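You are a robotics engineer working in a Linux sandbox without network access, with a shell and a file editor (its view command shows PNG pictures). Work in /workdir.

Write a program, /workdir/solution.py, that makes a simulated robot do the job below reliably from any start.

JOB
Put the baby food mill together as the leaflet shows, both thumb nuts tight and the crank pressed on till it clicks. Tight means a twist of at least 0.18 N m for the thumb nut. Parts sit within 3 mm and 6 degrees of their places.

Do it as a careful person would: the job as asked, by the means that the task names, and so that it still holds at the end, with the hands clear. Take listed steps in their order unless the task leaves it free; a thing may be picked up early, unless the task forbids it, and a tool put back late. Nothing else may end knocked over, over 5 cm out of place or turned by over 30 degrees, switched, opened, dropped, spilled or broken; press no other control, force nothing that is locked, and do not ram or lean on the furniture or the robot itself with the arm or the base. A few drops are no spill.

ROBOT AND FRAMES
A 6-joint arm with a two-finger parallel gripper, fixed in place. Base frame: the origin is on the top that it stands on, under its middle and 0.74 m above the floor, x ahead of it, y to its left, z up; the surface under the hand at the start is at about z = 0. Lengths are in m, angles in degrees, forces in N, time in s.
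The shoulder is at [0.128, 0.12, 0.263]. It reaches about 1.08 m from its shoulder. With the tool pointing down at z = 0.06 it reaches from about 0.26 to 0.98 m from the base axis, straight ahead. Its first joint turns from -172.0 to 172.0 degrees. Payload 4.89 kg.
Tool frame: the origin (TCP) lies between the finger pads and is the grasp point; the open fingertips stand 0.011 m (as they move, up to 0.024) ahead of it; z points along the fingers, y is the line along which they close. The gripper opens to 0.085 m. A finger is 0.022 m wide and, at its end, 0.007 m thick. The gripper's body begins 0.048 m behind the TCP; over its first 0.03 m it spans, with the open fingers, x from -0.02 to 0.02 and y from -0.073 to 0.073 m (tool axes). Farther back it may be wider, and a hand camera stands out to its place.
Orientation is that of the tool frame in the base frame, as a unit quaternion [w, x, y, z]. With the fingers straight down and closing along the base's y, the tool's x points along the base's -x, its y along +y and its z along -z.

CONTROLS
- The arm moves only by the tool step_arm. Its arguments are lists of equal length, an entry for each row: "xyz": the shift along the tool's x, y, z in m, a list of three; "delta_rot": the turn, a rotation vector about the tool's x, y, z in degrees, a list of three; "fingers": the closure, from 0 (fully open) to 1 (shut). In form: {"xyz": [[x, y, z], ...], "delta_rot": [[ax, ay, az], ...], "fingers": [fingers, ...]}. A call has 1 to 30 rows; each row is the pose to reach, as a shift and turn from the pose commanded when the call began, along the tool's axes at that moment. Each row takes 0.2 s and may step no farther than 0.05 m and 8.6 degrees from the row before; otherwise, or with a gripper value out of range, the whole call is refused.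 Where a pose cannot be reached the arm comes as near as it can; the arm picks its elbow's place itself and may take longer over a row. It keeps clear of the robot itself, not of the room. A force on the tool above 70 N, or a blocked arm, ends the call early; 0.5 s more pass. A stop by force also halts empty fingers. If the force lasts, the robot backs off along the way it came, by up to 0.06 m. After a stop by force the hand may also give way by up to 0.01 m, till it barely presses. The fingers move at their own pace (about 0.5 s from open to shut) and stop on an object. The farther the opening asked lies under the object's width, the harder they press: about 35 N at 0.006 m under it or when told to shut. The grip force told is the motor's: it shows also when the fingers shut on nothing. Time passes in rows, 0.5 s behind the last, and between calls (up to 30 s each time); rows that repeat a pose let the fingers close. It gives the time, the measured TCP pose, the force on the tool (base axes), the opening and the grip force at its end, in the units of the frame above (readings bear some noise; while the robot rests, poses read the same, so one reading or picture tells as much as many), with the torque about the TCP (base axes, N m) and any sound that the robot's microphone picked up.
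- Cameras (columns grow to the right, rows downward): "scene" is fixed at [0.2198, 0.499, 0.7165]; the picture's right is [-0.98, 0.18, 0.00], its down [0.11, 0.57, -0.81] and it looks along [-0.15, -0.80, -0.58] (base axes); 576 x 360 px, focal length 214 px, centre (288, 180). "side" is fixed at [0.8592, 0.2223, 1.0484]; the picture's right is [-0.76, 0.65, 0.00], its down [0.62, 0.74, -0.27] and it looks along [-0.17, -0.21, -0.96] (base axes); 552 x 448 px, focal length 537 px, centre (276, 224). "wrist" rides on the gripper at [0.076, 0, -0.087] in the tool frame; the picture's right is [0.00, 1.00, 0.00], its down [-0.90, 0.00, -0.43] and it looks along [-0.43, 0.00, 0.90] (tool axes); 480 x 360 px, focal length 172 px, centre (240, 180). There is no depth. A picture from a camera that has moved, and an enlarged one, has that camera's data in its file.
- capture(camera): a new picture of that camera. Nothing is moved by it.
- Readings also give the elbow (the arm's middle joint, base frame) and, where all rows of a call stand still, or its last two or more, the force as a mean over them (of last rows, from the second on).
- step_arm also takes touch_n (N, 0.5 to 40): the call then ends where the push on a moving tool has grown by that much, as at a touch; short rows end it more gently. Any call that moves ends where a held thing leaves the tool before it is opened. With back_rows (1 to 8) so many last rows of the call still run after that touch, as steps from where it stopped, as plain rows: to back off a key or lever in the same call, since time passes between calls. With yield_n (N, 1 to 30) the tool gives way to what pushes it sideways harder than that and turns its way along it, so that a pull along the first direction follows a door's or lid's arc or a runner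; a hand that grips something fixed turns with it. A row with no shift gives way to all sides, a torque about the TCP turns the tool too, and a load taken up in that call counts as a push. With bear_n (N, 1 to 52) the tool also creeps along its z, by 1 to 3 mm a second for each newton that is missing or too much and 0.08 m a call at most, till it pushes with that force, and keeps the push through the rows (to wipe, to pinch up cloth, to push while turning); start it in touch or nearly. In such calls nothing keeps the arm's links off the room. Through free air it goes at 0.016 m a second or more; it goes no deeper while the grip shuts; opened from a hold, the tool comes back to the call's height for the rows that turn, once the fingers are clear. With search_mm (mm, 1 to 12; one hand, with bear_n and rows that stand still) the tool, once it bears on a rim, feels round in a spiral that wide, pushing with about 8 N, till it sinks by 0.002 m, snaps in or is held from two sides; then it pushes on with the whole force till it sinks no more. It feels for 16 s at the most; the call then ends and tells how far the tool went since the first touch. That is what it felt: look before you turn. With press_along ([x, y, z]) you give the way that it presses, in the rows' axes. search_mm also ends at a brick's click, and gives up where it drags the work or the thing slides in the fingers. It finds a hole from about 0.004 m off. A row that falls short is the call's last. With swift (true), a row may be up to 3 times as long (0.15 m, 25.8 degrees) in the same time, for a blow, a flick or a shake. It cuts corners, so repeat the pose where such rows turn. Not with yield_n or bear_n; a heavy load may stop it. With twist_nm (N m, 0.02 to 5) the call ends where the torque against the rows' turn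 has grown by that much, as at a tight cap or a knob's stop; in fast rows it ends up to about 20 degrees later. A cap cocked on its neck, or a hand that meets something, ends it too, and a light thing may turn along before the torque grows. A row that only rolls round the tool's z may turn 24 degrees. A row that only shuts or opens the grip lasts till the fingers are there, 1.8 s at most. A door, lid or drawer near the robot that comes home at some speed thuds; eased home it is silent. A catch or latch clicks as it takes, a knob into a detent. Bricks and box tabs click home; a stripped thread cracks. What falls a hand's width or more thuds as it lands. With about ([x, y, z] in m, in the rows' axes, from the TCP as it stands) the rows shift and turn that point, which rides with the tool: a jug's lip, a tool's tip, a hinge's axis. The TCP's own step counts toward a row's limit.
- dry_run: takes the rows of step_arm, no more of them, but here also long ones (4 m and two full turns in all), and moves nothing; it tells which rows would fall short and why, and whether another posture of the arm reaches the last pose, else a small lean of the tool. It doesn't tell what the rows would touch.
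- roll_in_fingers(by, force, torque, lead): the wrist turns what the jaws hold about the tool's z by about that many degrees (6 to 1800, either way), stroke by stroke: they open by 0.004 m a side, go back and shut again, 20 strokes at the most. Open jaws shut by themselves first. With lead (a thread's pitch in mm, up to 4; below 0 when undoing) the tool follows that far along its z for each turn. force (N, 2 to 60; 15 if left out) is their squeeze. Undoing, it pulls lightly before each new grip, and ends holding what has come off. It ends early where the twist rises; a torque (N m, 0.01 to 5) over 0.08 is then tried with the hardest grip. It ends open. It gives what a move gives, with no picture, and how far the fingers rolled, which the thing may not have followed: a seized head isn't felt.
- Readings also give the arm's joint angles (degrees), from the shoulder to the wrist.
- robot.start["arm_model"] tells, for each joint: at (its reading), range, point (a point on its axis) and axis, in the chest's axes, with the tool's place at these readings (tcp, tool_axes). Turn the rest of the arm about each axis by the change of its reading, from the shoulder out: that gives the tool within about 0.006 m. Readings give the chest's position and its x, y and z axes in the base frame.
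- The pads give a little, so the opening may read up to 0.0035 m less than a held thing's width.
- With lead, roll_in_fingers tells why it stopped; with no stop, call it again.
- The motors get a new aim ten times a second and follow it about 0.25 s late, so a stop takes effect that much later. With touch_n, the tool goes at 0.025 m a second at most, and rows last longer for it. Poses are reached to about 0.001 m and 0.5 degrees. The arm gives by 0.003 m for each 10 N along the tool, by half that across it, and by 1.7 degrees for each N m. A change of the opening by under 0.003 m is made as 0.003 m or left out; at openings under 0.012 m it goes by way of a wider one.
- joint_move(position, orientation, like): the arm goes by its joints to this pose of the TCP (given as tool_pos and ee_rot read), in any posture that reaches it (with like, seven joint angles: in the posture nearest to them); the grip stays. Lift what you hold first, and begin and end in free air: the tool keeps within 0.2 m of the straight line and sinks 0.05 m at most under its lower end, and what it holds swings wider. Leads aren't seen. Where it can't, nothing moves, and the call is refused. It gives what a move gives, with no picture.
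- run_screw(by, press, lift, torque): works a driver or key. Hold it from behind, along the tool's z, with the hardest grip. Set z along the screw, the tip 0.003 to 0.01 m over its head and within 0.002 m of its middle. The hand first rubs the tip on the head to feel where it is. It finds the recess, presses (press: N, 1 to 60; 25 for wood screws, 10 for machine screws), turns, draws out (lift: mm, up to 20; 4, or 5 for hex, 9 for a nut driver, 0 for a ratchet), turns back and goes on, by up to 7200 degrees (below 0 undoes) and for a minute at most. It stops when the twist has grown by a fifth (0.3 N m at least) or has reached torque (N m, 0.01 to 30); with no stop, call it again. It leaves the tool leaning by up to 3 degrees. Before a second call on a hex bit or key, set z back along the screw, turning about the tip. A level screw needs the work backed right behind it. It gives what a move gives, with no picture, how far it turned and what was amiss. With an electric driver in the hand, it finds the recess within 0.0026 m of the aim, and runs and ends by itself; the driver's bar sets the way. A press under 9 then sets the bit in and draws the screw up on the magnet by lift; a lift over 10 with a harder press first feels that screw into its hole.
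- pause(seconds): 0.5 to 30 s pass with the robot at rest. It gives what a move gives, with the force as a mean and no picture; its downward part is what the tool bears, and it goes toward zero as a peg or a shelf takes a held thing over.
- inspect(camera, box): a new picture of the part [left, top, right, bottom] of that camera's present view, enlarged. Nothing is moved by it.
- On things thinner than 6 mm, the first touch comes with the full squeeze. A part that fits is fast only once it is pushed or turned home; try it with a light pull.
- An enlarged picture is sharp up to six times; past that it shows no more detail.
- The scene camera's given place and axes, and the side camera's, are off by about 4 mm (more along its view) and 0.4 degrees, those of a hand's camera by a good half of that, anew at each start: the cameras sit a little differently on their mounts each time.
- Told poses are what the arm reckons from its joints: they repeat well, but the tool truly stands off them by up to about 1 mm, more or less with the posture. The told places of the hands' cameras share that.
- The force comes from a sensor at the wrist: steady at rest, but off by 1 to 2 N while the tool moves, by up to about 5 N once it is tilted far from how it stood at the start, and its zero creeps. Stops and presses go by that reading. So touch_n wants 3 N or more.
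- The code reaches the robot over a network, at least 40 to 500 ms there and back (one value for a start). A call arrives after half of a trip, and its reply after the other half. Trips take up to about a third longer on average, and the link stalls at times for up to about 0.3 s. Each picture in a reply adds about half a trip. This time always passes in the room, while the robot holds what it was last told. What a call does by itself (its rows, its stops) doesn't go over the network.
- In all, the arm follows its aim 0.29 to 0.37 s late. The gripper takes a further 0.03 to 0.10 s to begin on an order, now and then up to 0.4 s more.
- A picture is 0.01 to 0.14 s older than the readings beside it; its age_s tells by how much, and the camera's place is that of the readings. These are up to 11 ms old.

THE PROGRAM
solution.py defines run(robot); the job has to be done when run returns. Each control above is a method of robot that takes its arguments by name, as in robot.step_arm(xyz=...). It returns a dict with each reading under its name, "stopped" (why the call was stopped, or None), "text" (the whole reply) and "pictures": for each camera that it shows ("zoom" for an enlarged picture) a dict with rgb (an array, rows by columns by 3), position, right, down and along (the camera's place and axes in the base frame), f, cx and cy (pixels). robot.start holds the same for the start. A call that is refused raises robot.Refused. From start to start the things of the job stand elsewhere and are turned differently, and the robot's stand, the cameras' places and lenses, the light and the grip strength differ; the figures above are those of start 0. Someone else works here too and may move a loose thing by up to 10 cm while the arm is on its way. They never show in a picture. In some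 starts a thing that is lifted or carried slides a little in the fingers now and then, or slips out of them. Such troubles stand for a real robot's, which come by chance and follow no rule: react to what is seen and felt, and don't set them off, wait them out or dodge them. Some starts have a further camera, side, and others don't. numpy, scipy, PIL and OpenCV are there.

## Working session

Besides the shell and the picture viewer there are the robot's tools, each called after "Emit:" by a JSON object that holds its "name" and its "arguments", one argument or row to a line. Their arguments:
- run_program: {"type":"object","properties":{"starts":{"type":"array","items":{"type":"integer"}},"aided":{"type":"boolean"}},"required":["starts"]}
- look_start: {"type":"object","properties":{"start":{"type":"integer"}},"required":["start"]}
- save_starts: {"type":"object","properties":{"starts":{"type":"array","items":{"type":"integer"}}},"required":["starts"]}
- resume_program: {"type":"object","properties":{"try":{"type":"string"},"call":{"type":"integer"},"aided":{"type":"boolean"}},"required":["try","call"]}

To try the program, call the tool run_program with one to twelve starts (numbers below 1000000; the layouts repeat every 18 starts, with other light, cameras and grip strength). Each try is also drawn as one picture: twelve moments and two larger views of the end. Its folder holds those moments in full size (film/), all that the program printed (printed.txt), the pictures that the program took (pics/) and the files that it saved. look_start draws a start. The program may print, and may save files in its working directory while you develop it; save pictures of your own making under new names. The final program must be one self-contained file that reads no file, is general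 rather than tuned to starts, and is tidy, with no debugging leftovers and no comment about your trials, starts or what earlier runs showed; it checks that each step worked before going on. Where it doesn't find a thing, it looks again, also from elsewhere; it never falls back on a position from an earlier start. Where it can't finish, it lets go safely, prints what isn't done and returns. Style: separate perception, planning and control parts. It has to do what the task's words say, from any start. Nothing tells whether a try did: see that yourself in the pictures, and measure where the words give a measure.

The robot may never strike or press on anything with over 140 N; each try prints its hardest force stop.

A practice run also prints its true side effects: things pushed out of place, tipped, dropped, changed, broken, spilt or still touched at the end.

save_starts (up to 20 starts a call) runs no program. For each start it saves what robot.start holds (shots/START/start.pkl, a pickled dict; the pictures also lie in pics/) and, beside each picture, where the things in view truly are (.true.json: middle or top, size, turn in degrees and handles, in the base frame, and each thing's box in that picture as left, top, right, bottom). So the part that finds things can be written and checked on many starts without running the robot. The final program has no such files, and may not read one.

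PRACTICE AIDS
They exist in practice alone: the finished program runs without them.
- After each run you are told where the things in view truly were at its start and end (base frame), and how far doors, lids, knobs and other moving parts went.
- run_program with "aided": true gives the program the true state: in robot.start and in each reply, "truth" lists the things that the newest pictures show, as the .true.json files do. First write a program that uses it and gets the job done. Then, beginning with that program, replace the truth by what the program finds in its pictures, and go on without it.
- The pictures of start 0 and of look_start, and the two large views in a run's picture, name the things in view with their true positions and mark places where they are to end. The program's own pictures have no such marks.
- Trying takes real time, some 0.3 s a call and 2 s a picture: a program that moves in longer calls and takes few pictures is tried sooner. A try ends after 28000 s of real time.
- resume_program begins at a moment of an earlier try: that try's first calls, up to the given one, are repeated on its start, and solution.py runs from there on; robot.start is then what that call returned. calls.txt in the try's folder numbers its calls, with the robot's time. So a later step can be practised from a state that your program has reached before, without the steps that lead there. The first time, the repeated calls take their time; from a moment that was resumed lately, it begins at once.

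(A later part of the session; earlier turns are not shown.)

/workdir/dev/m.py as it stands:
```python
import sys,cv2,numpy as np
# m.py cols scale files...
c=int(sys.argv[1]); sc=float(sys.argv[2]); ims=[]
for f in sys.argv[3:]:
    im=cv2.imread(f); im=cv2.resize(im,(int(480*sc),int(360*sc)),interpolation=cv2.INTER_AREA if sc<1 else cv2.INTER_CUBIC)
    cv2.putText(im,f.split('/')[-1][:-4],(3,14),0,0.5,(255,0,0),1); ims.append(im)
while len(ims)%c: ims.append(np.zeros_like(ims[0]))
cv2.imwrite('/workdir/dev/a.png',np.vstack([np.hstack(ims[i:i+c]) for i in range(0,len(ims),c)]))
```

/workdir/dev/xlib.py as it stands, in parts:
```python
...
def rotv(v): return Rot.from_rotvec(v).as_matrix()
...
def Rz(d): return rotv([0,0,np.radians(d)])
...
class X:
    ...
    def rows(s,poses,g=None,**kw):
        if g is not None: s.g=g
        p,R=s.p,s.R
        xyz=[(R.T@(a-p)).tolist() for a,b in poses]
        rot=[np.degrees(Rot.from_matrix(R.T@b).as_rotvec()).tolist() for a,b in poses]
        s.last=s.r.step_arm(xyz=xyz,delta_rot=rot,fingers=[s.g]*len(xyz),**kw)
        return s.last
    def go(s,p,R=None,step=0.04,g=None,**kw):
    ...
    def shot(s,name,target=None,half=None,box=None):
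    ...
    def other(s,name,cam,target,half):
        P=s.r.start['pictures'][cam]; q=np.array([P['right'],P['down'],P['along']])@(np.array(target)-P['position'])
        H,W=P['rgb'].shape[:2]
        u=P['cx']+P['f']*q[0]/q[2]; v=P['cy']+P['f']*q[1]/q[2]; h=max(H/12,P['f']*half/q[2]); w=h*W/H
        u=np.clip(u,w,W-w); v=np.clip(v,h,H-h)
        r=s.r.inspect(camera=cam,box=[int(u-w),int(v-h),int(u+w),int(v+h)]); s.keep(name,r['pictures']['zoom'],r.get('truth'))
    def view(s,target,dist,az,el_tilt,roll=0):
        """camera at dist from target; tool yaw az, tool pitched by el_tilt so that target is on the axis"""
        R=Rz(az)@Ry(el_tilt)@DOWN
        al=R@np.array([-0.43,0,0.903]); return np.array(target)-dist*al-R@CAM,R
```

View /workdir/dev/a.png

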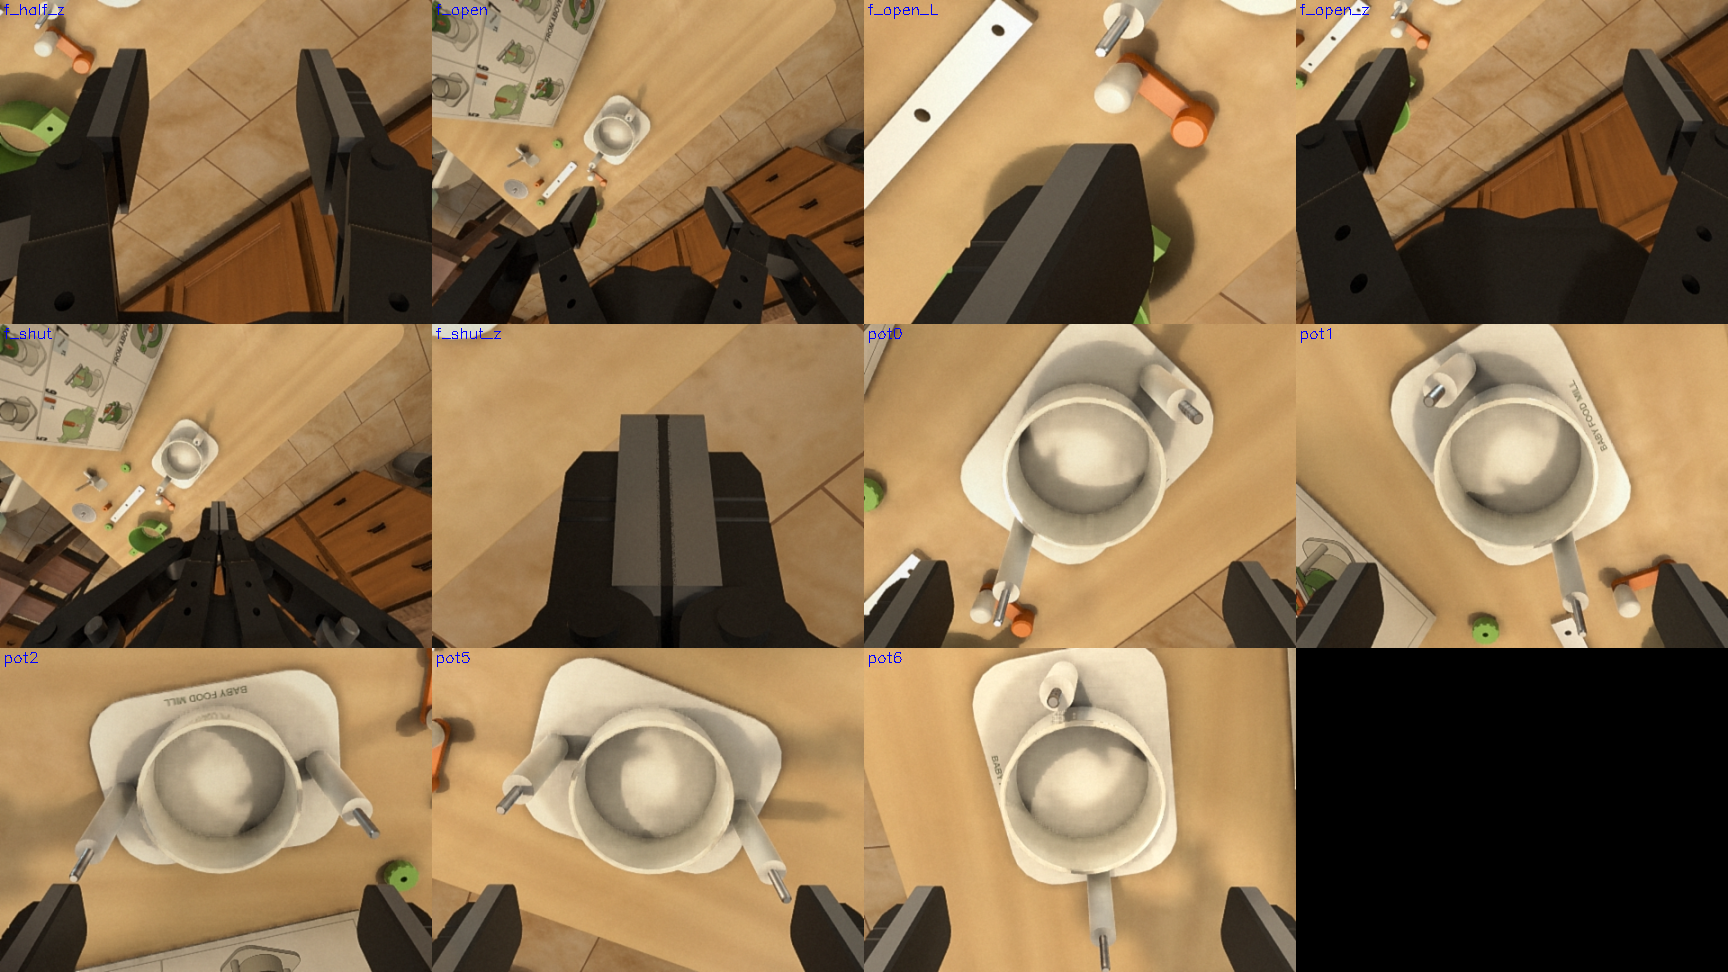

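```bash
cd /workdir; cat >> dev/xlib.py <<'E'
def ik(p,R):
    z=R[:,2]; W=p-0.242*z; d=W[:2]-[0.06,0]; r=np.hypot(*d)
    q1=np.arctan2(d[1],d[0])-np.arcsin(0.134/r); er=np.array([np.cos(q1),np.sin(q1),0]); el=np.array([-er[1],er[0],0])
    u=np.cross(z,el); u/=np.linalg.norm(u); w=W-0.1*u-[0.06,0,0.263]
    L=np.hypot(w@er,w[2]); q6=np.degrees(np.arctan2(np.cross(u,-R[:,0])@z,u@-R[:,0]))
    return L,q6
def swing(x,p,R,zs=0.3):
    """go up, turn by q6, come down"""
    q0=ik(x.p,x.R)[1]; q1=ik(p,R)[1]
    def up(p,R):
        for z in np.arange(max(zs,p[2]),p[2]-1e-9,-0.01):
            if ik(np.array([p[0],p[1],z]),R)[0]<0.80: return np.array([p[0],p[1],z])
        return p
    a=up(x.p,x.R); b=up(p,R)
    R0=x.R@Rz(-q0); R1=R@Rz(-q1); v=Rot.from_matrix(R0.T@R1).as_rotvec()
    P=[]; p0=x.p
    n=int(np.linalg.norm(a-p0)/0.04)+1; P+=[(p0+(a-p0)*k/n,x.R) for k in range(1,n+1)]
    n=int(max(np.linalg.norm(b-a)/0.04,(abs(q1-q0)+np.degrees(np.linalg.norm(v)))/8))+1
    P+=[(a+(b-a)*k/n,R0@rotv(v*k/n)@Rz(q0+(q1-q0)*k/n)) for k in range(1,n+1)]
    n=int(np.linalg.norm(p-b)/0.03)+1; P+=[(b+(p-b)*k/n,R) for k in range(1,n+1)]
    for i in range(0,len(P),30):
        r=x.rows(P[i:i+30])
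        if r['stopped']: print('STOP',r['stopped'])
    print('swing',np.round(p,3),'err',np.round((x.p-p)*1e3,1),'q',r['joint angles'],round(q1,1))
def truths(robot):
    T={}
    for t in robot.start['truth']: T.setdefault(t['name'].split()[-1],[]).append(t)
    return T
E
cat > dev/e2.py <<'E'
def run(robot):
    x=X(robot); T=truths(robot); pickle.dump(T,open('truth.pkl','wb'))
    x.go(x.p+[0,0,0.1]); x.go([0.7,0.0,0.38])
    jobs=[('pot',0.08,0.11,0.33),('hopper',0.05,0.09,0.24),('crank',0.02,0.035,0.2),('bar',0.005,0.085,0.22),('paddle',0.04,0.05,0.24),('sleeve',0.015,0.02,0.22),('disc',0.005,0.05,0.2),('nut',0.008,0.02,0.2)]
    for az,tilt in [(-150,20),(-90,0),(0,-25),(90,0),(140,-10)]:
        for name,z,half,dist in jobs:
            t=T[name][0]; c=np.array([t['centre'][0],t['centre'][1],z])
            p,R=x.view(c,dist,az,tilt)
            while p[2]<(0.18 if name=='pot' or az==0 else 0.115): dist+=0.01; p,R=x.view(c,dist,az,tilt)
            L,q6=ik(p,R)
            if L>0.78 or abs(q6)>172: print('skip',name,az,L,q6); continue
            swing(x,p,R,0.2); x.shot(f'{name}_{az}',c,half)
            if name=='pot':
                for s in (1,-1): x.shot(f'stud{s}_{az}',c+Rz(t['yaw'])@[0.08*s,0,0.045],0.02)
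E
cat dev/xlib.py dev/e2.py > solution.py
```

```text
(no output)
```

Emit:
{"name": "run_program", "arguments": {
  "starts": [0],
  "aided": true
}}

```text
start 0: the program ran to its end; ended at 123 s after 88 calls; force stops 0; side effects: none; picture: runs/004_start0/film.png
truly, at the start (base frame, m): food mill pot middle [0.627, 0.085, 0.071], turned 140.0 degrees; mill hopper middle [0.923, -0.068, 0.033], turned 134.0 degrees; sieve disc middle [0.847, -0.315, 0.009], turned -174.0 degrees; mill paddle middle [0.706, -0.223, 0.044], turned 37.0 degrees; pressure sleeve middle [0.81, -0.209, 0.015], turned 146.0 degrees; bridge bar middle [0.806, -0.141, 0.004], turned 135.0 degrees; thumb nut middle [0.664, -0.108, 0.008], turned 122.0 degrees; thumb nut middle [0.903, -0.233, 0.008], turned -45.0 degrees; mill crank middle [0.793, 0.006, 0.02], turned -137.0 degrees; food mill leaflet middle [0.383, -0.076, 0.133], turned 146.0 degrees
truly, at the end (base frame, m): food mill pot middle [0.627, 0.085, 0.071], turned 140.0 degrees; mill hopper middle [0.923, -0.068, 0.033], turned 134.0 degrees; sieve disc middle [0.847, -0.315, 0.009], turned -174.0 degrees; mill paddle middle [0.706, -0.223, 0.044], turned 37.0 degrees; pressure sleeve middle [0.81, -0.209, 0.015], turned 146.0 degrees; bridge bar middle [0.806, -0.141, 0.004], turned 135.0 degrees; thumb nut middle [0.664, -0.108, 0.008], turned 122.0 degrees; thumb nut middle [0.903, -0.233, 0.008], turned -45.0 degrees; mill crank middle [0.793, 0.006, 0.02], turned -137.0 degrees; food mill leaflet middle [0.369, -0.112, 0.133], turned 137.0 degrees
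 90.1, 60.5] 60.2
swing [ 0.664 -0.089  0.12 ] err [-0.3  0.1  0.2] q [-21.2, 29.8, 0.0, 103.7, 133.6, 89.9, 68.7] 68.9
swing [0.478 0.085 0.243] err [ 0.3  0.2 -0.2] q [-9.1, -11.9, 0.0, 143.1, 156.2, 86.2, -8.0] -8.3
swing [ 0.813 -0.068  0.182] err [ 0.3 -0.2 -0.1] q [-17.9, 35.4, 0.0, 93.8, 152.7, 82.4, -16.5] -16.2
swing [0.644 0.006 0.183] err [ 0.2  1.  -1.5] q [-15.1, 17.7, 0.0, 124.2, 166.6, 84.1, -13.7] -14.0
swing [ 0.642 -0.141  0.181] err [-0.1 -0.6 -0.4] q [-32.1, 19.0, 0.0, 121.2, 161.4, 76.8, -29.5] -29.5
swing [ 0.58  -0.223  0.184] err [0.4 0.  0.2] q [-44.3, 14.9, 0.0, 125.4, 158.8, 73.1, -41.5] -41.7
swing [ 0.653 -0.209  0.185] err [0.1 0.3 0.6] q [-37.7, 21.7, 0.0, 115.8, 158.0, 74.7, -34.8] -34.9
swing [ 0.683 -0.315  0.181] err [-0.1 -0.3  0.3] q [-43.9, 29.5, 0.0, 102.9, 151.0, 72.9, -41.2] -41.1
swing [ 0.5   -0.108  0.184] err [-0.3  0.9 -0.8] q [-39.9, 0.8, 0.0, 143.8, 164.4, 74.3, -37.2] -37.2
swing [0.627 0.019 0.291] err [-0.1 -0.2 -0.6] q [-11.8, 11.9, 0.0, 100.1, 112.0, 89.9, -101.7] -101.7
swing [ 0.923 -0.095  0.18 ] err [0.3 0.2 0.3] q [-15.2, 60.4, 0.0, 37.0, 97.4, 89.9, -105.2] -105.2
swing [ 0.793 -0.008  0.123] err [-0.7  0.   0.1] q [-11.2, 42.8, 0.0, 79.6, 122.4, 89.9, -101.2] -101.2
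swing [ 0.806 -0.16   0.117] err [ 0.4 -0.6  1. ] q [-22.1, 47.1, 0.0, 72.4, 119.2, 90.4, -112.1] -112.2
swing [ 0.706 -0.25   0.17 ] err [ 0.  -0.2 -0.8] q [-32.4, 34.9, 0.0, 85.8, 120.5, 89.9, -122.4] -122.3
swing [ 0.81  -0.228  0.127] err [-0.1  0.6 -0.1] q [-26.7, 48.9, 0.0, 67.4, 116.4, 89.9, -116.7] -116.7
swing [ 0.847 -0.334  0.117] err [ 0.5 -0.4  0.6] q [-32.0, 60.4, 0.0, 46.5, 107.0, 89.9, -122.0] -122.0
swing [ 0.664 -0.127  0.12 ] err [-0.3  0.2 -1.2] q [-24.3, 30.6, 0.0, 102.7, 133.5, 90.3, -114.3] -114.4
swing [0.705 0.02  0.276] err [ 0.1 -0.5  0.5] q [-12.1, 26.6, 0.0, 79.9, 97.4, 85.2, -152.5] -152.4
skip hopper 140 0.8492520474863996 -156.24149206692135
swing [ 0.817 -0.015  0.119] err [ 0.7 -0.6  0. ] q [-12.8, 49.9, 0.0, 64.9, 106.0, 85.3, -153.1] -153.1
swing [ 0.839 -0.169  0.12 ] err [0.1 0.6 0.8] q [-22.7, 56.2, 0.0, 52.2, 99.0, 87.4, -163.3] -163.1
swing [ 0.744 -0.255  0.163] err [ 0.2  0.5 -0.1] q [-31.6, 44.2, 0.0, 68.1, 102.4, 88.3, -171.7] -171.6
swing [ 0.839 -0.233  0.122] err [-0.3 -0.5 -0.4] q [-26.8, 59.2, 0.0, 46.1, 95.5, 88.1, -166.8] -167.0
skip disc 140 0.8287765386981133 -171.87388772652957
swing [ 0.697 -0.136  0.123] err [-0.4  0.3  0.2] q [-25.0, 37.0, 0.0, 87.8, 115.0, 87.2, -165.1] -165.1
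```

```bash
cd /workdir/runs/004_start0; ls *.png | tr '\n' ' '; python3 ../../dev/m.py 5 0.7 stud*.png hopper*.png paddle*.png disc*.png crank*.png
```

```text
bar_-150.png bar_-90.png bar_0.png bar_140.png bar_90.png crank_-150.png crank_-90.png crank_0.png crank_140.png crank_90.png disc_-150.png disc_-90.png disc_0.png disc_90.png film.png hopper_-150.png hopper_-90.png hopper_0.png hopper_90.png nut_-150.png nut_-90.png nut_0.png nut_140.png nut_90.png paddle_-150.png paddle_-90.png paddle_0.png paddle_140.png paddle_90.png pot_-150.png pot_-90.png pot_0.png pot_140.png pot_90.png sleeve_-150.png sleeve_-90.png sleeve_0.png sleeve_140.png sleeve_90.png stud-1_-150.png stud-1_-90.png stud-1_0.png stud-1_140.png stud-1_90.png stud1_-150.png stud1_-90.png stud1_0.png stud1_140.png stud1_90.png 
```

View /workdir/dev/a.png

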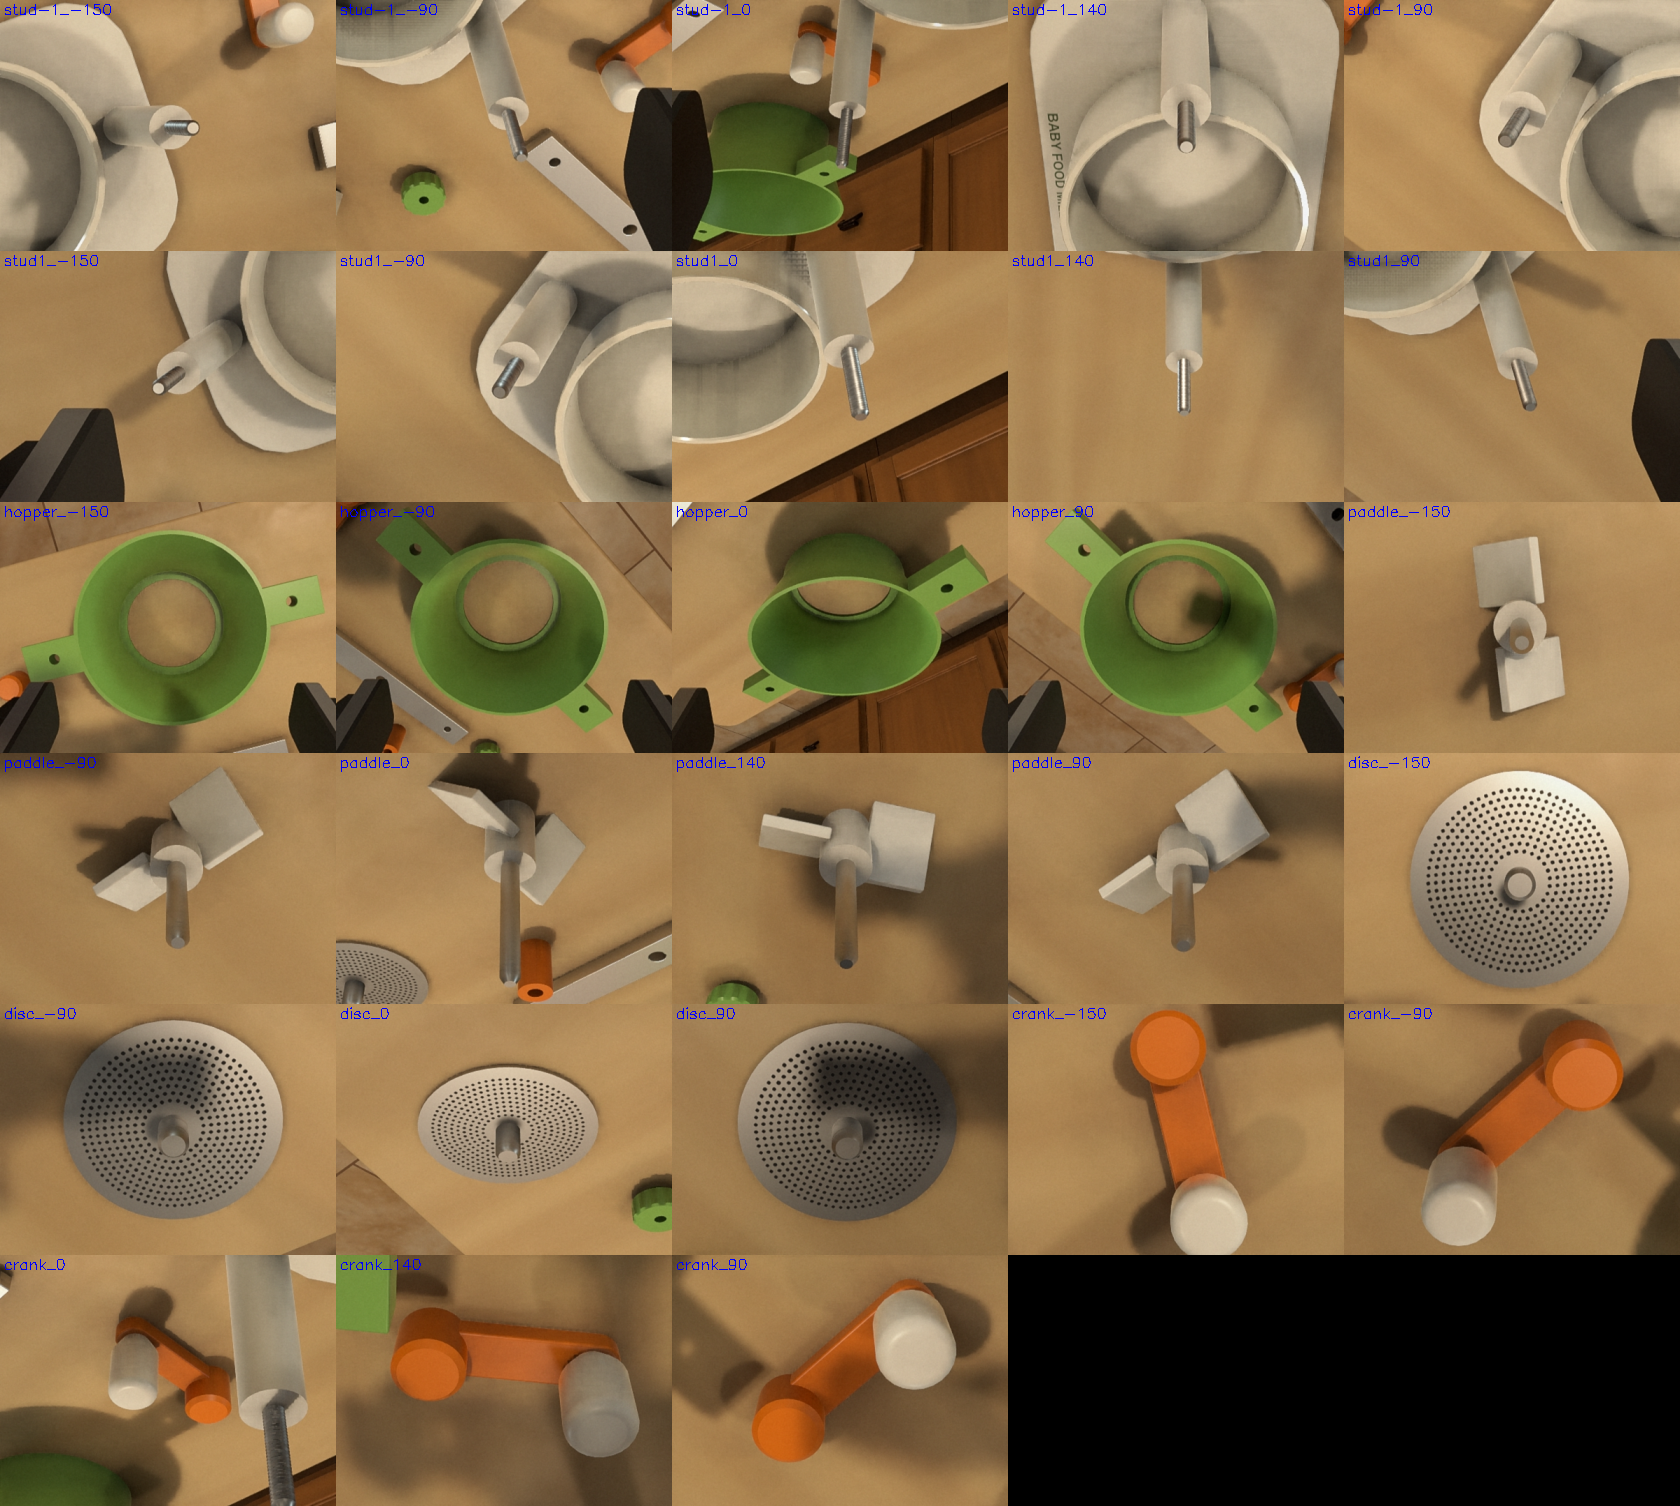

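```bash
cd /workdir; cat > dev/src/10_geometry.py <<'E'
import itertools
from dataclasses import dataclass

import cv2
import numpy as np
from scipy.spatial.transform import Rotation

# =====================================================================================
# Geometry: a pose is a 4 x 4 matrix; lengths are in m and angles in degrees
# =====================================================================================

X, Y, Z = np.eye(3)
MM = 0.001


def shift(x=0.0, y=0.0, z=0.0):
    pose = np.eye(4)
    pose[:3, 3] = x, y, z
    return pose


def turn(axis, degrees=1.0):
    pose = np.eye(4)
    pose[:3, :3] = Rotation.from_rotvec(np.radians(degrees) * np.asarray(axis, float)).as_matrix()
    return pose


def inverse(pose):
    result = np.eye(4)
    result[:3, :3] = pose[:3, :3].T
    result[:3, 3] = -pose[:3, :3].T @ pose[:3, 3]
    return result


def apply(pose, points):
    return np.asarray(points, float) @ pose[:3, :3].T + pose[:3, 3]


def placed(pose, position):
    """The same orientation at another position."""
    result = pose.copy()
    result[:3, 3] = position
    return result


def nudge(amounts):
    """The pose for a shift (first three amounts) and a rotation vector (last three)."""
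    return placed(turn(amounts[3:6]), amounts[:3])


def nudged(pose, amounts):
    """The pose shifted, and turned about its own origin, along the axes of its parent frame."""
    return placed(turn(amounts[3:6]) @ pose, pose[:3, 3] + amounts[:3])


def rotation_vector(pose):
    return np.degrees(Rotation.from_matrix(pose[:3, :3]).as_rotvec())


def heading(vector):
    return float(np.degrees(np.arctan2(vector[1], vector[0])))


def tilt_of(pose):
    return float(np.degrees(np.arccos(np.clip(pose[2, 2], -1, 1))))


def wrap(degrees, period=360.0):
    return (degrees + period / 2) % period - period / 2


def norm(vectors):
    return np.linalg.norm(vectors, axis=-1)


def unit(vectors):
    return vectors / np.maximum(norm(vectors), 1e-12)[..., None]


class Mesh:
    """Closed surfaces made of flat convex faces, with the edges between them."""

    CREASE = np.cos(np.radians(28))

    def __init__(self, *shells):
        vertices, faces = [], []
        for points, polygons in shells:
            faces += [[len(vertices) + i for i in polygon] for polygon in polygons]
            vertices += list(points)
        self.vertices = points = np.array(vertices, float)
        areas = np.array([np.cross(points[face], np.roll(points[face], -1, 0)).sum(0) for face in faces])
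        self.normals = unit(areas)
        self.anchors = points[[face[0] for face in faces]]
        fans = [(face[0], face[k], face[k + 1], i) for i, face in enumerate(faces) for k in range(1, len(face) - 1)]
        self.triangles, self.owners = np.array(fans)[:, :3], np.array(fans)[:, 3]
        sides = {}
        for i, face in enumerate(faces):
            for a, b in zip(face, face[1:] + face[:1]):
                sides.setdefault((min(a, b), max(a, b)), []).append(i)
        self.edges = np.array(list(sides))
        self.flanks = np.array([(pair[0], pair[-1]) for pair in sides.values()])
        bend = (self.normals[self.flanks[:, 0]] * self.normals[self.flanks[:, 1]]).sum(1)
        self.creased = (bend < self.CREASE) | (self.flanks[:, 0] == self.flanks[:, 1])

    def facing(self, to_camera):
        eye = inverse(to_camera)[:3, 3]
        return ((eye - self.anchors) * self.normals).sum(1) > 0

    def drawn_edges(self, to_camera):
        """The edges that a line drawing from this side would hold, hidden ones included."""
        front = self.facing(to_camera)[self.flanks]
        return self.edges[(front[:, 0] != front[:, 1]) | (front[:, 0] & self.creased)]

    def front_triangles(self, to_camera):
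        corners = apply(to_camera, self.vertices)[self.triangles[self.facing(to_camera)[self.owners]]]
        return corners[(corners[:, :, 2] > 0.005).all(1)]


def lathe(profile, x=0.0, sides=32, closed=False):
    """A turned shell from (radius, height) pairs in mm, bottom to top along the outside; a ring if closed."""
    angles = np.arange(sides) * 2 * np.pi / sides
    points = [(x + r * np.cos(a), r * np.sin(a), z) for r, z in profile for a in angles]
    rings = len(profile)
    polygons = [[i * sides + k, i * sides + (k + 1) % sides,
                 (i + 1) % rings * sides + (k + 1) % sides, (i + 1) % rings * sides + k]
                for i in range(rings if closed else rings - 1) for k in range(sides)]
    if not closed:
        polygons += [list(range(sides))[::-1], list(range((rings - 1) * sides, rings * sides))]
    return np.array(points) * MM, polygons


def prism(outline, low, high, pose=np.eye(4)):
    """An upright shell over a convex, counter-clockwise outline in mm."""
    n = len(outline)
    points = [(x, y, z) for z in (low, high) for x, y in outline]
    polygons = [[k, (k + 1) % n, n + (k + 1) % n, n + k] for k in range(n)]
    return apply(pose, np.array(points) * MM), polygons + [list(range(n))[::-1], list(range(n, 2 * n))]


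def block(xs, ys, zs, pose=np.eye(4)):
    (x0, x1), (y0, y1) = sorted(xs), sorted(ys)
    return prism([(x0, y0), (x1, y0), (x1, y1), (x0, y1)], *zs, pose)


def mouth(radius, x, z, sides=24):
    """The mouth of an upright hole: one face that shows as a circle."""
    angles = np.arange(sides) * 2 * np.pi / sides
    return np.array([(x + radius * np.cos(a), radius * np.sin(a), z) for a in angles]) * MM, [list(range(sides))]


def rounded(half_x, half_y, radius, steps=5):
    """The outline of a rectangle with round corners."""
    corners = [(1, 1), (-1, 1), (-1, -1), (1, -1)]
    return [(sx * (half_x - radius) + radius * np.cos(a), sy * (half_y - radius) + radius * np.sin(a))
            for i, (sx, sy) in enumerate(corners) for a in np.linspace(i, i + 1, steps + 1) * np.pi / 2]

E
cat > dev/src/30_fit.py <<'E'
# =====================================================================================
# Perception: pictures, and fitting a mesh's edges to them
# =====================================================================================


class View:
    """A picture with the pose of the camera that took it."""

    def __init__(self, picture):
        self.rgb = np.asarray(picture["rgb"])
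        self.f = float(picture["f"])
        self.centre = np.array([picture["cx"], picture["cy"]], float) - 0.5
        self.size = np.array(self.rgb.shape[1::-1])
        axes = np.array([picture["right"], picture["down"], picture["along"]], float).T
        self.told = shift(*picture["position"])
        self.told[:3, :3] = Rotation.from_matrix(axes).as_matrix()
        self.pose = self.told
        self.screens = []
        root = np.sqrt(self.rgb.astype(np.float32) + 4)
        red, green, blue = np.moveaxis(np.log(self.rgb.astype(np.float32) + 12), 2, 0)
        channels = np.dstack([root.mean(2) / 6, 1.6 * (red - green), 1.2 * (green - blue)])
        self.channels = cv2.GaussianBlur(channels, (0, 0), 0.8)

    def pixels(self, camera_points):
        return self.centre + self.f * camera_points[..., :2] / np.maximum(camera_points[..., 2:], 1e-3)

    def project(self, points):
        return self.pixels(apply(inverse(self.pose), points))

    def holds(self, pixels, margin=0.0):
        return ((pixels >= margin) & (pixels <= self.size - 1 - margin)).all(-1)

    def on_plane(self, pixels, height):
        """Where the rays through these pixels meet a level plane."""
        flat = (np.asarray(pixels, float) - self.centre) / self.f
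        rays = np.concatenate([flat, np.ones_like(flat[..., :1])], -1) @ self.pose[:3, :3].T
        return self.pose[:3, 3] + rays * (height - self.pose[2, 3]) / np.minimum(rays[..., 2:], -1e-6)

    def sample(self, image, pixels):
        flat = pixels.reshape(-1, pixels.shape[-2], 2).astype(np.float32)
        values = cv2.remap(image, flat, None, cv2.INTER_LINEAR, borderMode=cv2.BORDER_REPLICATE)
        return values.reshape(pixels.shape[:-1] + image.shape[2:])


def hidden(points, triangles, slack=0.0006):
    """Which camera-frame points lie behind any of the camera-frame triangles."""
    result = np.zeros(len(points), bool)
    if not len(points):
        return result
    flat, spots = triangles[:, :, :2] / triangles[:, :, 2:], points[:, :2] / points[:, 2:]
    near = (flat.max(1) > spots.min(0)).all(1) & (flat.min(1) < spots.max(0)).all(1)
    a, b, c = np.moveaxis(triangles[near], 1, 0)
    volume = (a * np.cross(b, c)).sum(1)
    solid = np.abs(volume) > 1e-15
    shares = [(points @ (np.cross(p, q)[solid] / volume[solid, None]).T) for p, q in ((b, c), (c, a), (a, b))]
    total = sum(shares)
    inside = np.minimum(np.minimum(shares[0], shares[1]), shares[2]) > 1e-4
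    return (inside & (total > 1 + slack / points[:, 2:])).any(1)


class Outline:
    """Points along the edges of a mesh that show in a view, with the edges' directions in the picture."""

    def __init__(self, mesh, to_camera, view, count=400, spacing=4.0):
        edges = mesh.drawn_edges(to_camera)
        ends = apply(to_camera, mesh.vertices)[edges]
        ahead = (ends[:, :, 2] > 0.02).all(1)
        edges, pixels = edges[ahead], view.pixels(ends[ahead])
        near = (pixels.max(1) > 0).all(1) & (pixels.min(1) < view.size).all(1)
        edges, pixels = edges[near], pixels[near]
        spans = pixels[:, 1] - pixels[:, 0]
        lengths = np.minimum(norm(spans), view.size[0])
        marks = np.arange(spacing / 2, lengths.sum(), max(spacing, lengths.sum() / count))
        which = np.searchsorted(np.cumsum(lengths), marks)
        share = (np.cumsum(lengths)[which] - marks) / lengths[which]
        points = mesh.vertices[edges[which, 0]] * (1 - share[:, None]) + mesh.vertices[edges[which, 1]] * share[:, None]
        seen = apply(to_camera, points)
        keep = view.holds(view.pixels(seen), 3)
        blockers = [mesh.front_triangles(to_camera)]
        blockers += [other.front_triangles(inverse(view.pose) @ pose) for other, pose in view.screens if other is not mesh]
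        keep[keep] = ~hidden(seen[keep], np.concatenate(blockers))
        self.points, self.edges, self.share = points[keep], edges[which][keep], share[keep]
        self.pixels = view.pixels(seen[keep])
        self.along = unit(spans[which][keep])
        self.across = self.along[:, ::-1] * [-1, 1]

    def steps(self, view, reach, most=5):
        """For each point, the offsets across its edge and the strengths of the clearest steps in the picture."""
        offsets = np.arange(-np.ceil(reach) - 2, np.ceil(reach) + 3)
        line = self.pixels[:, None] + offsets[:, None] * self.across[:, None]
        rows = np.array([view.sample(view.channels, line + k * self.along[:, None]) for k in (-2, -1, 0, 1, 2)])
        profile = rows.mean(0)
        slope = norm(profile[:, 2:] - profile[:, :-2]) / 2
        sideways = norm(rows[3] + rows[4] - rows[0] - rows[1])[:, 1:-1] / 6
        left, middle, right = slope[:, :-2], slope[:, 1:-1], slope[:, 2:]
        peak = (middle > left) & (middle >= right) & view.holds(line[:, 2:-2], 1)
        strength = np.where(peak, np.maximum(middle - sideways[:, 1:-1] - 0.003, 0), 0)
        place = offsets[2:-2] + 0.5 * (right - left) / np.maximum(2 * middle - left - right, 1e-9) * peak
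        best = np.argsort(-strength, 1)[:, :most]
        strength = np.take_along_axis(strength, best, 1)
        return np.take_along_axis(place, best, 1), strength / (strength + 0.03)


@dataclass
class Fit:
    values: np.ndarray
    spread: np.ndarray
    support: float
    points: int


def align(tracks, priors, reaches):
    """Find the values that lay meshes' edges on the steps in their pictures.

    A track is (mesh, view, function from the values to the mesh's pose in the camera's frame). The values start
    at zero and may stray by about their priors. Each round looks across the edges as far as one of the reaches (m).
    """
    priors = np.asarray(priors, float)
    state, spread, support, count = np.zeros(len(priors)), np.ones(len(priors)), 0.0, 0
    for reach in reaches:
        rows, places, strengths, widths = [], [], [], []
        for mesh, view, to_camera in tracks:
            pose = to_camera(state * priors)
            outline = Outline(mesh, pose, view)
            if len(outline.points) < 4:
                continue
            width = float(np.clip(reach * view.f / np.median(apply(pose, outline.points)[:, 2]), 3, 60))
            moved = [view.pixels(apply(to_camera((state + 1e-3 * e) * priors), outline.points)) for e in np.eye(len(priors))]
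            rows.append(((np.array(moved) - outline.pixels) * outline.across).sum(2).T / 1e-3)
            place, strength = outline.steps(view, width)
            places.append(place)
            strengths.append(strength)
            widths.append(np.full(len(place), width))
        if not rows:
            return Fit(state * priors, priors, 0.0, 0)
        rows, places, strengths, widths = map(np.concatenate, (rows, places, strengths, widths))
        change = np.zeros(len(priors))
        for share in np.geomspace(0.6, 0.12, 14):
            blur = np.maximum(share * widths, 0.7)[:, None]
            pull = strengths * np.exp(-0.5 * ((places - (rows @ change)[:, None]) / blur) ** 2)
            total = pull.sum(1) + 1e-9
            weight = total / (total + 0.15) / (2 + blur[:, 0]) ** 2
            normal = rows.T @ (rows * weight[:, None]) + np.eye(len(priors))
            change = np.linalg.solve(normal, rows.T @ (weight * (pull * places).sum(1) / total) - state)
        state += change
        close = np.abs(places - (rows @ change)[:, None]) < 1.5
        support, count = float(((strengths * close).max(1) > 0.15).mean()), len(rows)
        spread = np.sqrt(np.diag(np.linalg.inv(normal)))
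    return Fit(state * priors, spread * priors, support, count)

E
cat > dev/dims.py <<'E'
import pickle,glob,sys
exec(open('/workdir/dev/src/10_geometry.py').read()); exec(open('/workdir/dev/src/30_fit.py').read())
def pot(d):
    s=[prism(rounded(d['hx'],d['hy'],d['cr']),0,d['t']),lathe([(d['ro'],d['t']),(d['ro'],d['h']),(d['ri'],d['h']),(d['ri'],d['t'])],sides=48,closed=True)]
    for x in (-d['sx'],d['sx']):
        s+=[lathe([(d['pr'],d['t']),(d['pr'],d['ph'])],x,24),lathe([(d['sr'],d['ph']),(d['sr'],d['sh']-d['sc']),(d['st'],d['sh'])],x,16)]
    return Mesh(*s)
def hopper(d):
    s=[lathe([(d['li'],0),(d['bo'],0),(d['bo'],d['k']),(d['ro'],d['h']),(d['ri'],d['h']),(d['bi'],d['k']),(d['bi'],d['lh']),(d['li'],d['lh'])],sides=48,closed=True)]
    for k in (-1,1): s+=[block((k*65,k*d['ex']),(-d['ey'],d['ey']),(d['ez'],d['eh'])),mouth(d['hr'],k*d['hx'],d['eh'])]
    return Mesh(*s)
def disc(d): return Mesh(lathe([(d['r'],0),(d['r'],d['t'])],sides=48),lathe([(d['pr'],d['t']),(d['pr'],d['h']-d['c']),(d['pt'],d['h'])],sides=24))
def paddle(d):
    s=[lathe([(d['hr'],0),(d['hr'],d['hh'])],sides=24),lathe([(d['sr'],d['hh']),(d['sr'],d['h']-d['c']),(d['st'],d['h'])],sides=16)]
    for a in (0,180): s.append(block((d['b0'],d['b1']),(-d['bw'],d['bw']),(-d['bt'],d['bt']),turn(Z,a)@shift(0,d['by']*MM,d['bz']*MM)@turn(X,d['ba'])))
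    return Mesh(*s)
def sleeve(d): return Mesh(lathe([(d['r'],0),(d['r'],d['h'])]),mouth(d['hr'],0,d['h']))
def nut(d): return Mesh(lathe([(d['r'],0),(d['r'],d['h']-d['c']),(d['rt'],d['h'])]),mouth(d['hr'],0,d['h']))
def bar(d): return Mesh(block((-d['x'],d['x']),(-d['y'],d['y']),(0,d['h'])),mouth(d['cr'],0,d['h']),mouth(d['hr'],d['hx'],d['h']),mouth(d['hr'],-d['hx'],d['h']))
def crank(d):
    return Mesh(lathe([(d['r'],0),(d['r'],d['h']-d['c']),(d['rt'],d['h'])]),block((8,d['kx']),(-d['w'],d['w']),(d['a0'],d['a1'])),lathe([(d['w'],d['a0']),(d['w'],d['a1'])],d['kx']),
      lathe([(d['k0'],d['a1']),(d['kr'],d['k1']),(d['kr'],d['kh']-d['kc']),(d['kt'],d['kh'])],d['kx']))
D=dict(pot=(pot,dict(hx=100,hy=75,cr=36,t=6,ro=56,ri=53,h=60,sx=80,pr=9,ph=110,sr=3,sh=142,sc=1,st=2.2)),
 hopper=(hopper,dict(li=38,bo=47.5,bi=45,k=20,ro=66.5,ri=64,h=65,lh=3,ex=102,ey=13,ez=51,eh=65,hr=3.7,hx=80)),
 disc=(disc,dict(r=44,t=2,pr=6,h=18,c=2,pt=4.5)),
 paddle=(paddle,dict(hr=10,hh=28,sr=4,h=88,c=3,st=2.5,b0=9,b1=37,bw=16,bt=2,by=0,bz=13,ba=40)),
 sleeve=(sleeve,dict(r=9.5,h=29,hr=4.5)),nut=(nut,dict(r=13.6,h=16,c=1,rt=12.5,hr=3)),
 bar=(bar,dict(x=100,y=12,h=8,cr=4.7,hr=3.7,hx=80)),
 crank=(crank,dict(r=11,h=20,c=2,rt=9,w=8,kx=48,a0=0,a1=8,k0=7,kr=11,k1=14,kh=40,kc=2,kt=9)))
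def draw(view,mesh,pose,sc=2):
    im=cv2.resize(view.rgb[:,:,::-1],None,fx=sc,fy=sc,interpolation=cv2.INTER_CUBIC)
    o=Outline(mesh,pose,view,1500,3)
    for p in o.pixels: cv2.circle(im,tuple(np.round((p+.5)*sc-.5).astype(int)),1 if sc>1 else 0,(255,0,0),-1)
    return im
def fitdims(name,views,P0,cal,free,reaches,prior=1.5,fitcal=False,perview=0.0003):
    fn,d0=D[name]; keys=[k for k in d0 if k in free]; nv=len(views)
    pri=np.array([.003,.003,.0005,2]+[prior]*len(keys)+([.003]*3+[.3]*3 if fitcal else [1e-7]*6)+[perview]*(3*nv)); x=np.zeros(len(pri)); nk=len(keys)
    def mesh(x): d=dict(d0); d.update({k:d0[k]+v for k,v in zip(keys,x[4:])}); return fn(d),d
    def T(x,i): return inverse(shift(*x[10+nk+3*i:13+nk+3*i])@views[i].told@nudge(cal+x[4+nk:10+nk]))@nudged(P0,[*x[:3],0,0,x[3]])
    for reach in reaches:
        m,_=mesh(x); alt=[mesh(x+1e-3*pri*e)[0].vertices if 4<=j<4+nk else m.vertices for j,e in enumerate(np.eye(len(x)))]
        R=[];PL=[];S=[];W=[]
        for i,v in enumerate(views):
            o=Outline(m,T(x,i),v,900,3)
            pts=lambda V:V[o.edges[:,0]]*(1-o.share[:,None])+V[o.edges[:,1]]*o.share[:,None]
            mv=np.array([v.pixels(apply(T(x+1e-3*pri*e,i),pts(alt[j]))) for j,e in enumerate(np.eye(len(x)))])
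            R.append(((mv-o.pixels)*o.across).sum(2).T/1e-3); w=max(3,reach*v.f/T(x,i)[2,3]); a,b=o.steps(v,w); PL.append(a);S.append(b);W.append(np.full(len(a),w))
        R,PL,S,W=map(np.concatenate,(R,PL,S,W)); ch=np.zeros(len(x))
        for sh in np.geomspace(.6,.12,14):
            bl=np.maximum(sh*W,.7)[:,None]; pull=S*np.exp(-.5*((PL-(R@ch)[:,None])/bl)**2); tot=pull.sum(1)+1e-9; w=tot/(tot+.15)/(2+bl[:,0])**2
            N=R.T@(R*w[:,None])+np.eye(len(x)); ch=np.linalg.solve(N,R.T@(w*(pull*PL).sum(1)/tot)-x/pri)
        x+=ch*pri
    m,d=mesh(x); sd=np.sqrt(np.diag(np.linalg.inv(N)))*pri
    print(name,'pose',np.round(x[:3]*1e3,2),round(x[3],2),'support',((S*(np.abs(PL-(R@ch)[:,None])<1.5)).max(1)>.15).mean().round(2))
    print('  ',', '.join(f'{k}={d[k]:.2f}({s:.2f})' for k,s in zip(keys,sd[4:])))
    print('   cal',np.round((cal+x[4+nk:10+nk])*[1e3,1e3,1e3,1,1,1],2),'view',np.round(x[10+nk:]*1e3,1))
    for i,v in enumerate(views): cv2.imwrite(f'/workdir/dev/o/{name}{i}.png',draw(v,m,T(x,i)))
    return cal+x[4+nk:10+nk]
if __name__=='__main__':
    run='/workdir/runs/004_start0/'; TR=pickle.load(open(run+'truth.pkl','rb'))
    def load(pat): return [View(pickle.load(open(f,'rb'))) for f in sorted(glob.glob(run+pat))]
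    def P(n):
        t=TR[n][0]; return shift(*t['centre'][:2])@turn(Z,t['yaw'])@shift(-.024 if n=='crank' else 0)
    cal=np.zeros(6)
    cal=fitdims('bar',load('bar_*.pkl'),P('bar'),cal,['cr','hr','hx'],[.006,.004,.002,.001,.001],fitcal=True,perview=1e-5)
    for n in sys.argv[1:]:
        fitdims(n,load(n+'_*.pkl')+(load('stud*.pkl') if n=='pot' else []),P(n),cal,list(D[n][1]),[.006,.004,.003,.002,.001,.001,.0007],prior=3,perview=.0002)
E
mkdir -p dev/o; time python3 dev/dims.py bar pot hopper disc paddle sleeve nut crank
```

```text
bar pose [ 0.4 -0.5 -0.4] -0.04 support 0.92
   cr=4.55(0.15), hr=3.54(0.12), hx=82.16(0.19)
   cal [-2.55 -0.01 -0.59  0.17  0.18 -0.06] view [-0.  0.  0. -0. -0. -0.  0.  0.  0. -0. -0. -0.  0. -0.  0.]
bar pose [ 0.38 -0.5  -0.97] -0.03 support 0.94
   x=100.01(0.14), y=11.92(0.04), h=8.76(0.22), cr=4.55(0.16), hr=3.53(0.12), hx=82.15(0.18)
   cal [-2.55 -0.01 -0.59  0.17  0.18 -0.06] view [-0.1  0.   0.  -0.  -0.1 -0.   0.1  0.1  0.1 -0.  -0.1 -0.   0.  -0.
  0. ]
pot pose [-0.1  -0.31  0.88] -0.09 support 0.86
   hx=99.90(0.08), hy=74.72(0.07), cr=37.08(0.29), t=10.83(0.46), ro=58.96(0.04), ri=55.02(0.04), h=64.47(0.44), sx=82.17(0.05), pr=9.24(0.03), ph=111.21(0.44), sr=2.96(0.04), sh=141.12(0.46), sc=1.56(0.27), st=2.00(0.08)
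   cal [-2.55 -0.01 -0.59  0.17  0.18 -0.06] view [ 0.   0.3 -0.  -0.1 -0.1 -0.  -0.1 -0.   0.   0.   0.  -0.   0.1 -0.
 -0.   0.   0.3 -0.1 -0.  -0.1  0.  -0.  -0.1  0.   0.1  0.1 -0.   0.2
 -0.1  0.  -0.1  0.2  0.  -0.1 -0.2  0.1 -0.  -0.1 -0.  -0.  -0.1 -0.1
 -0.  -0.1 -0.1]
hopper pose [0.43 0.22 0.26] -0.3 support 0.94
   li=37.97(0.10), bo=48.31(0.26), bi=44.90(0.14), k=14.28(1.14), ro=63.61(0.08), ri=63.61(0.08), h=64.76(0.30), lh=2.13(0.39), ex=102.15(0.15), ey=12.98(0.08), ez=52.89(0.46), eh=64.38(0.33), hr=3.49(0.17), hx=82.26(0.25)
   cal [-2.55 -0.01 -0.59  0.17  0.18 -0.06] view [-0.1 -0.2 -0.  -0.   0.  -0.1 -0.1  0.2  0.1  0.2  0.   0.1]
disc pose [-0.03 -0.12  1.22] 0.22 support 0.95
   r=44.04(0.05), t=0.13(0.17), pr=6.01(0.06), h=16.07(0.28), c=1.45(0.38), pt=4.54(0.08)
   cal [-2.55 -0.01 -0.59  0.17  0.18 -0.06] view [-0.1 -0.  -0.1  0.   0.  -0.1 -0.1  0.1 -0.   0.2 -0.2 -0. ]
paddle pose [ 0.64 -0.15  0.07] -0.61 support 0.62
   hr=11.11(0.05), hh=29.94(0.27), sr=4.04(0.04), h=87.85(0.29), c=3.45(0.39), st=2.20(0.08), b0=8.87(0.11), b1=36.84(0.09), bw=10.00(0.07), bt=10.83(0.17), by=2.55(0.13), bz=17.23(0.34), ba=32.77(0.58)
   cal [-2.55 -0.01 -0.59  0.17  0.18 -0.06] view [-0.   0.1 -0.  -0.  -0.1  0.1  0.   0.2  0.   0.  -0.3 -0.1  0.   0.1
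  0. ]
sleeve pose [0.25 0.1  0.01] 0.17 support 0.97
   r=9.51(0.03), h=28.96(0.18), hr=4.29(0.05)
   cal [-2.55 -0.01 -0.59  0.17  0.18 -0.06] view [-0.1  0.  -0.   0.2 -0.2  0.1 -0.1  0.  -0.2 -0.   0.   0.   0.1  0.1
  0. ]
nut pose [ 0.36 -0.36  3.95] -0.14 support 0.75
   r=14.37(0.04), h=11.17(0.17), c=1.22(0.13), rt=13.15(0.04), hr=3.25(0.06)
   cal [-2.55 -0.01 -0.59  0.17  0.18 -0.06] view [-0.1  0.1 -0.  -0.1  0.2 -0.1 -0.1  0.2 -0.2  0.3 -0.2 -0.2 -0.1 -0.3
 -0.1]
crank pose [ 0.62  0.07 -0.35] 0.48 support 0.88
   r=10.91(0.06), h=18.04(0.23), c=1.92(0.97), rt=10.99(0.03), w=7.77(0.03), kx=49.09(0.06), a0=7.72(0.24), a1=7.80(0.23), k0=5.78(0.18), kr=10.57(0.04), k1=15.97(0.28), kh=37.27(0.24), kc=1.89(2.68), kt=10.50(0.04)
   cal [-2.55 -0.01 -0.59  0.17  0.18 -0.06] view [ 0.1 -0.1  0.   0.1  0.1 -0.1  0.   0.1  0.  -0.1 -0.1  0.  -0.1  0.
  0.1]
real	0m9.301s
user	0m15.462s
sys	0m0.395s
```

```bash
cd /workdir/dev/o; python3 ../m.py 3 1.25 hopper0.png hopper2.png pot2.png paddle2.png paddle3.png crank3.png nut2.png nut3.png crank2.png
```

```text
(no output)
```

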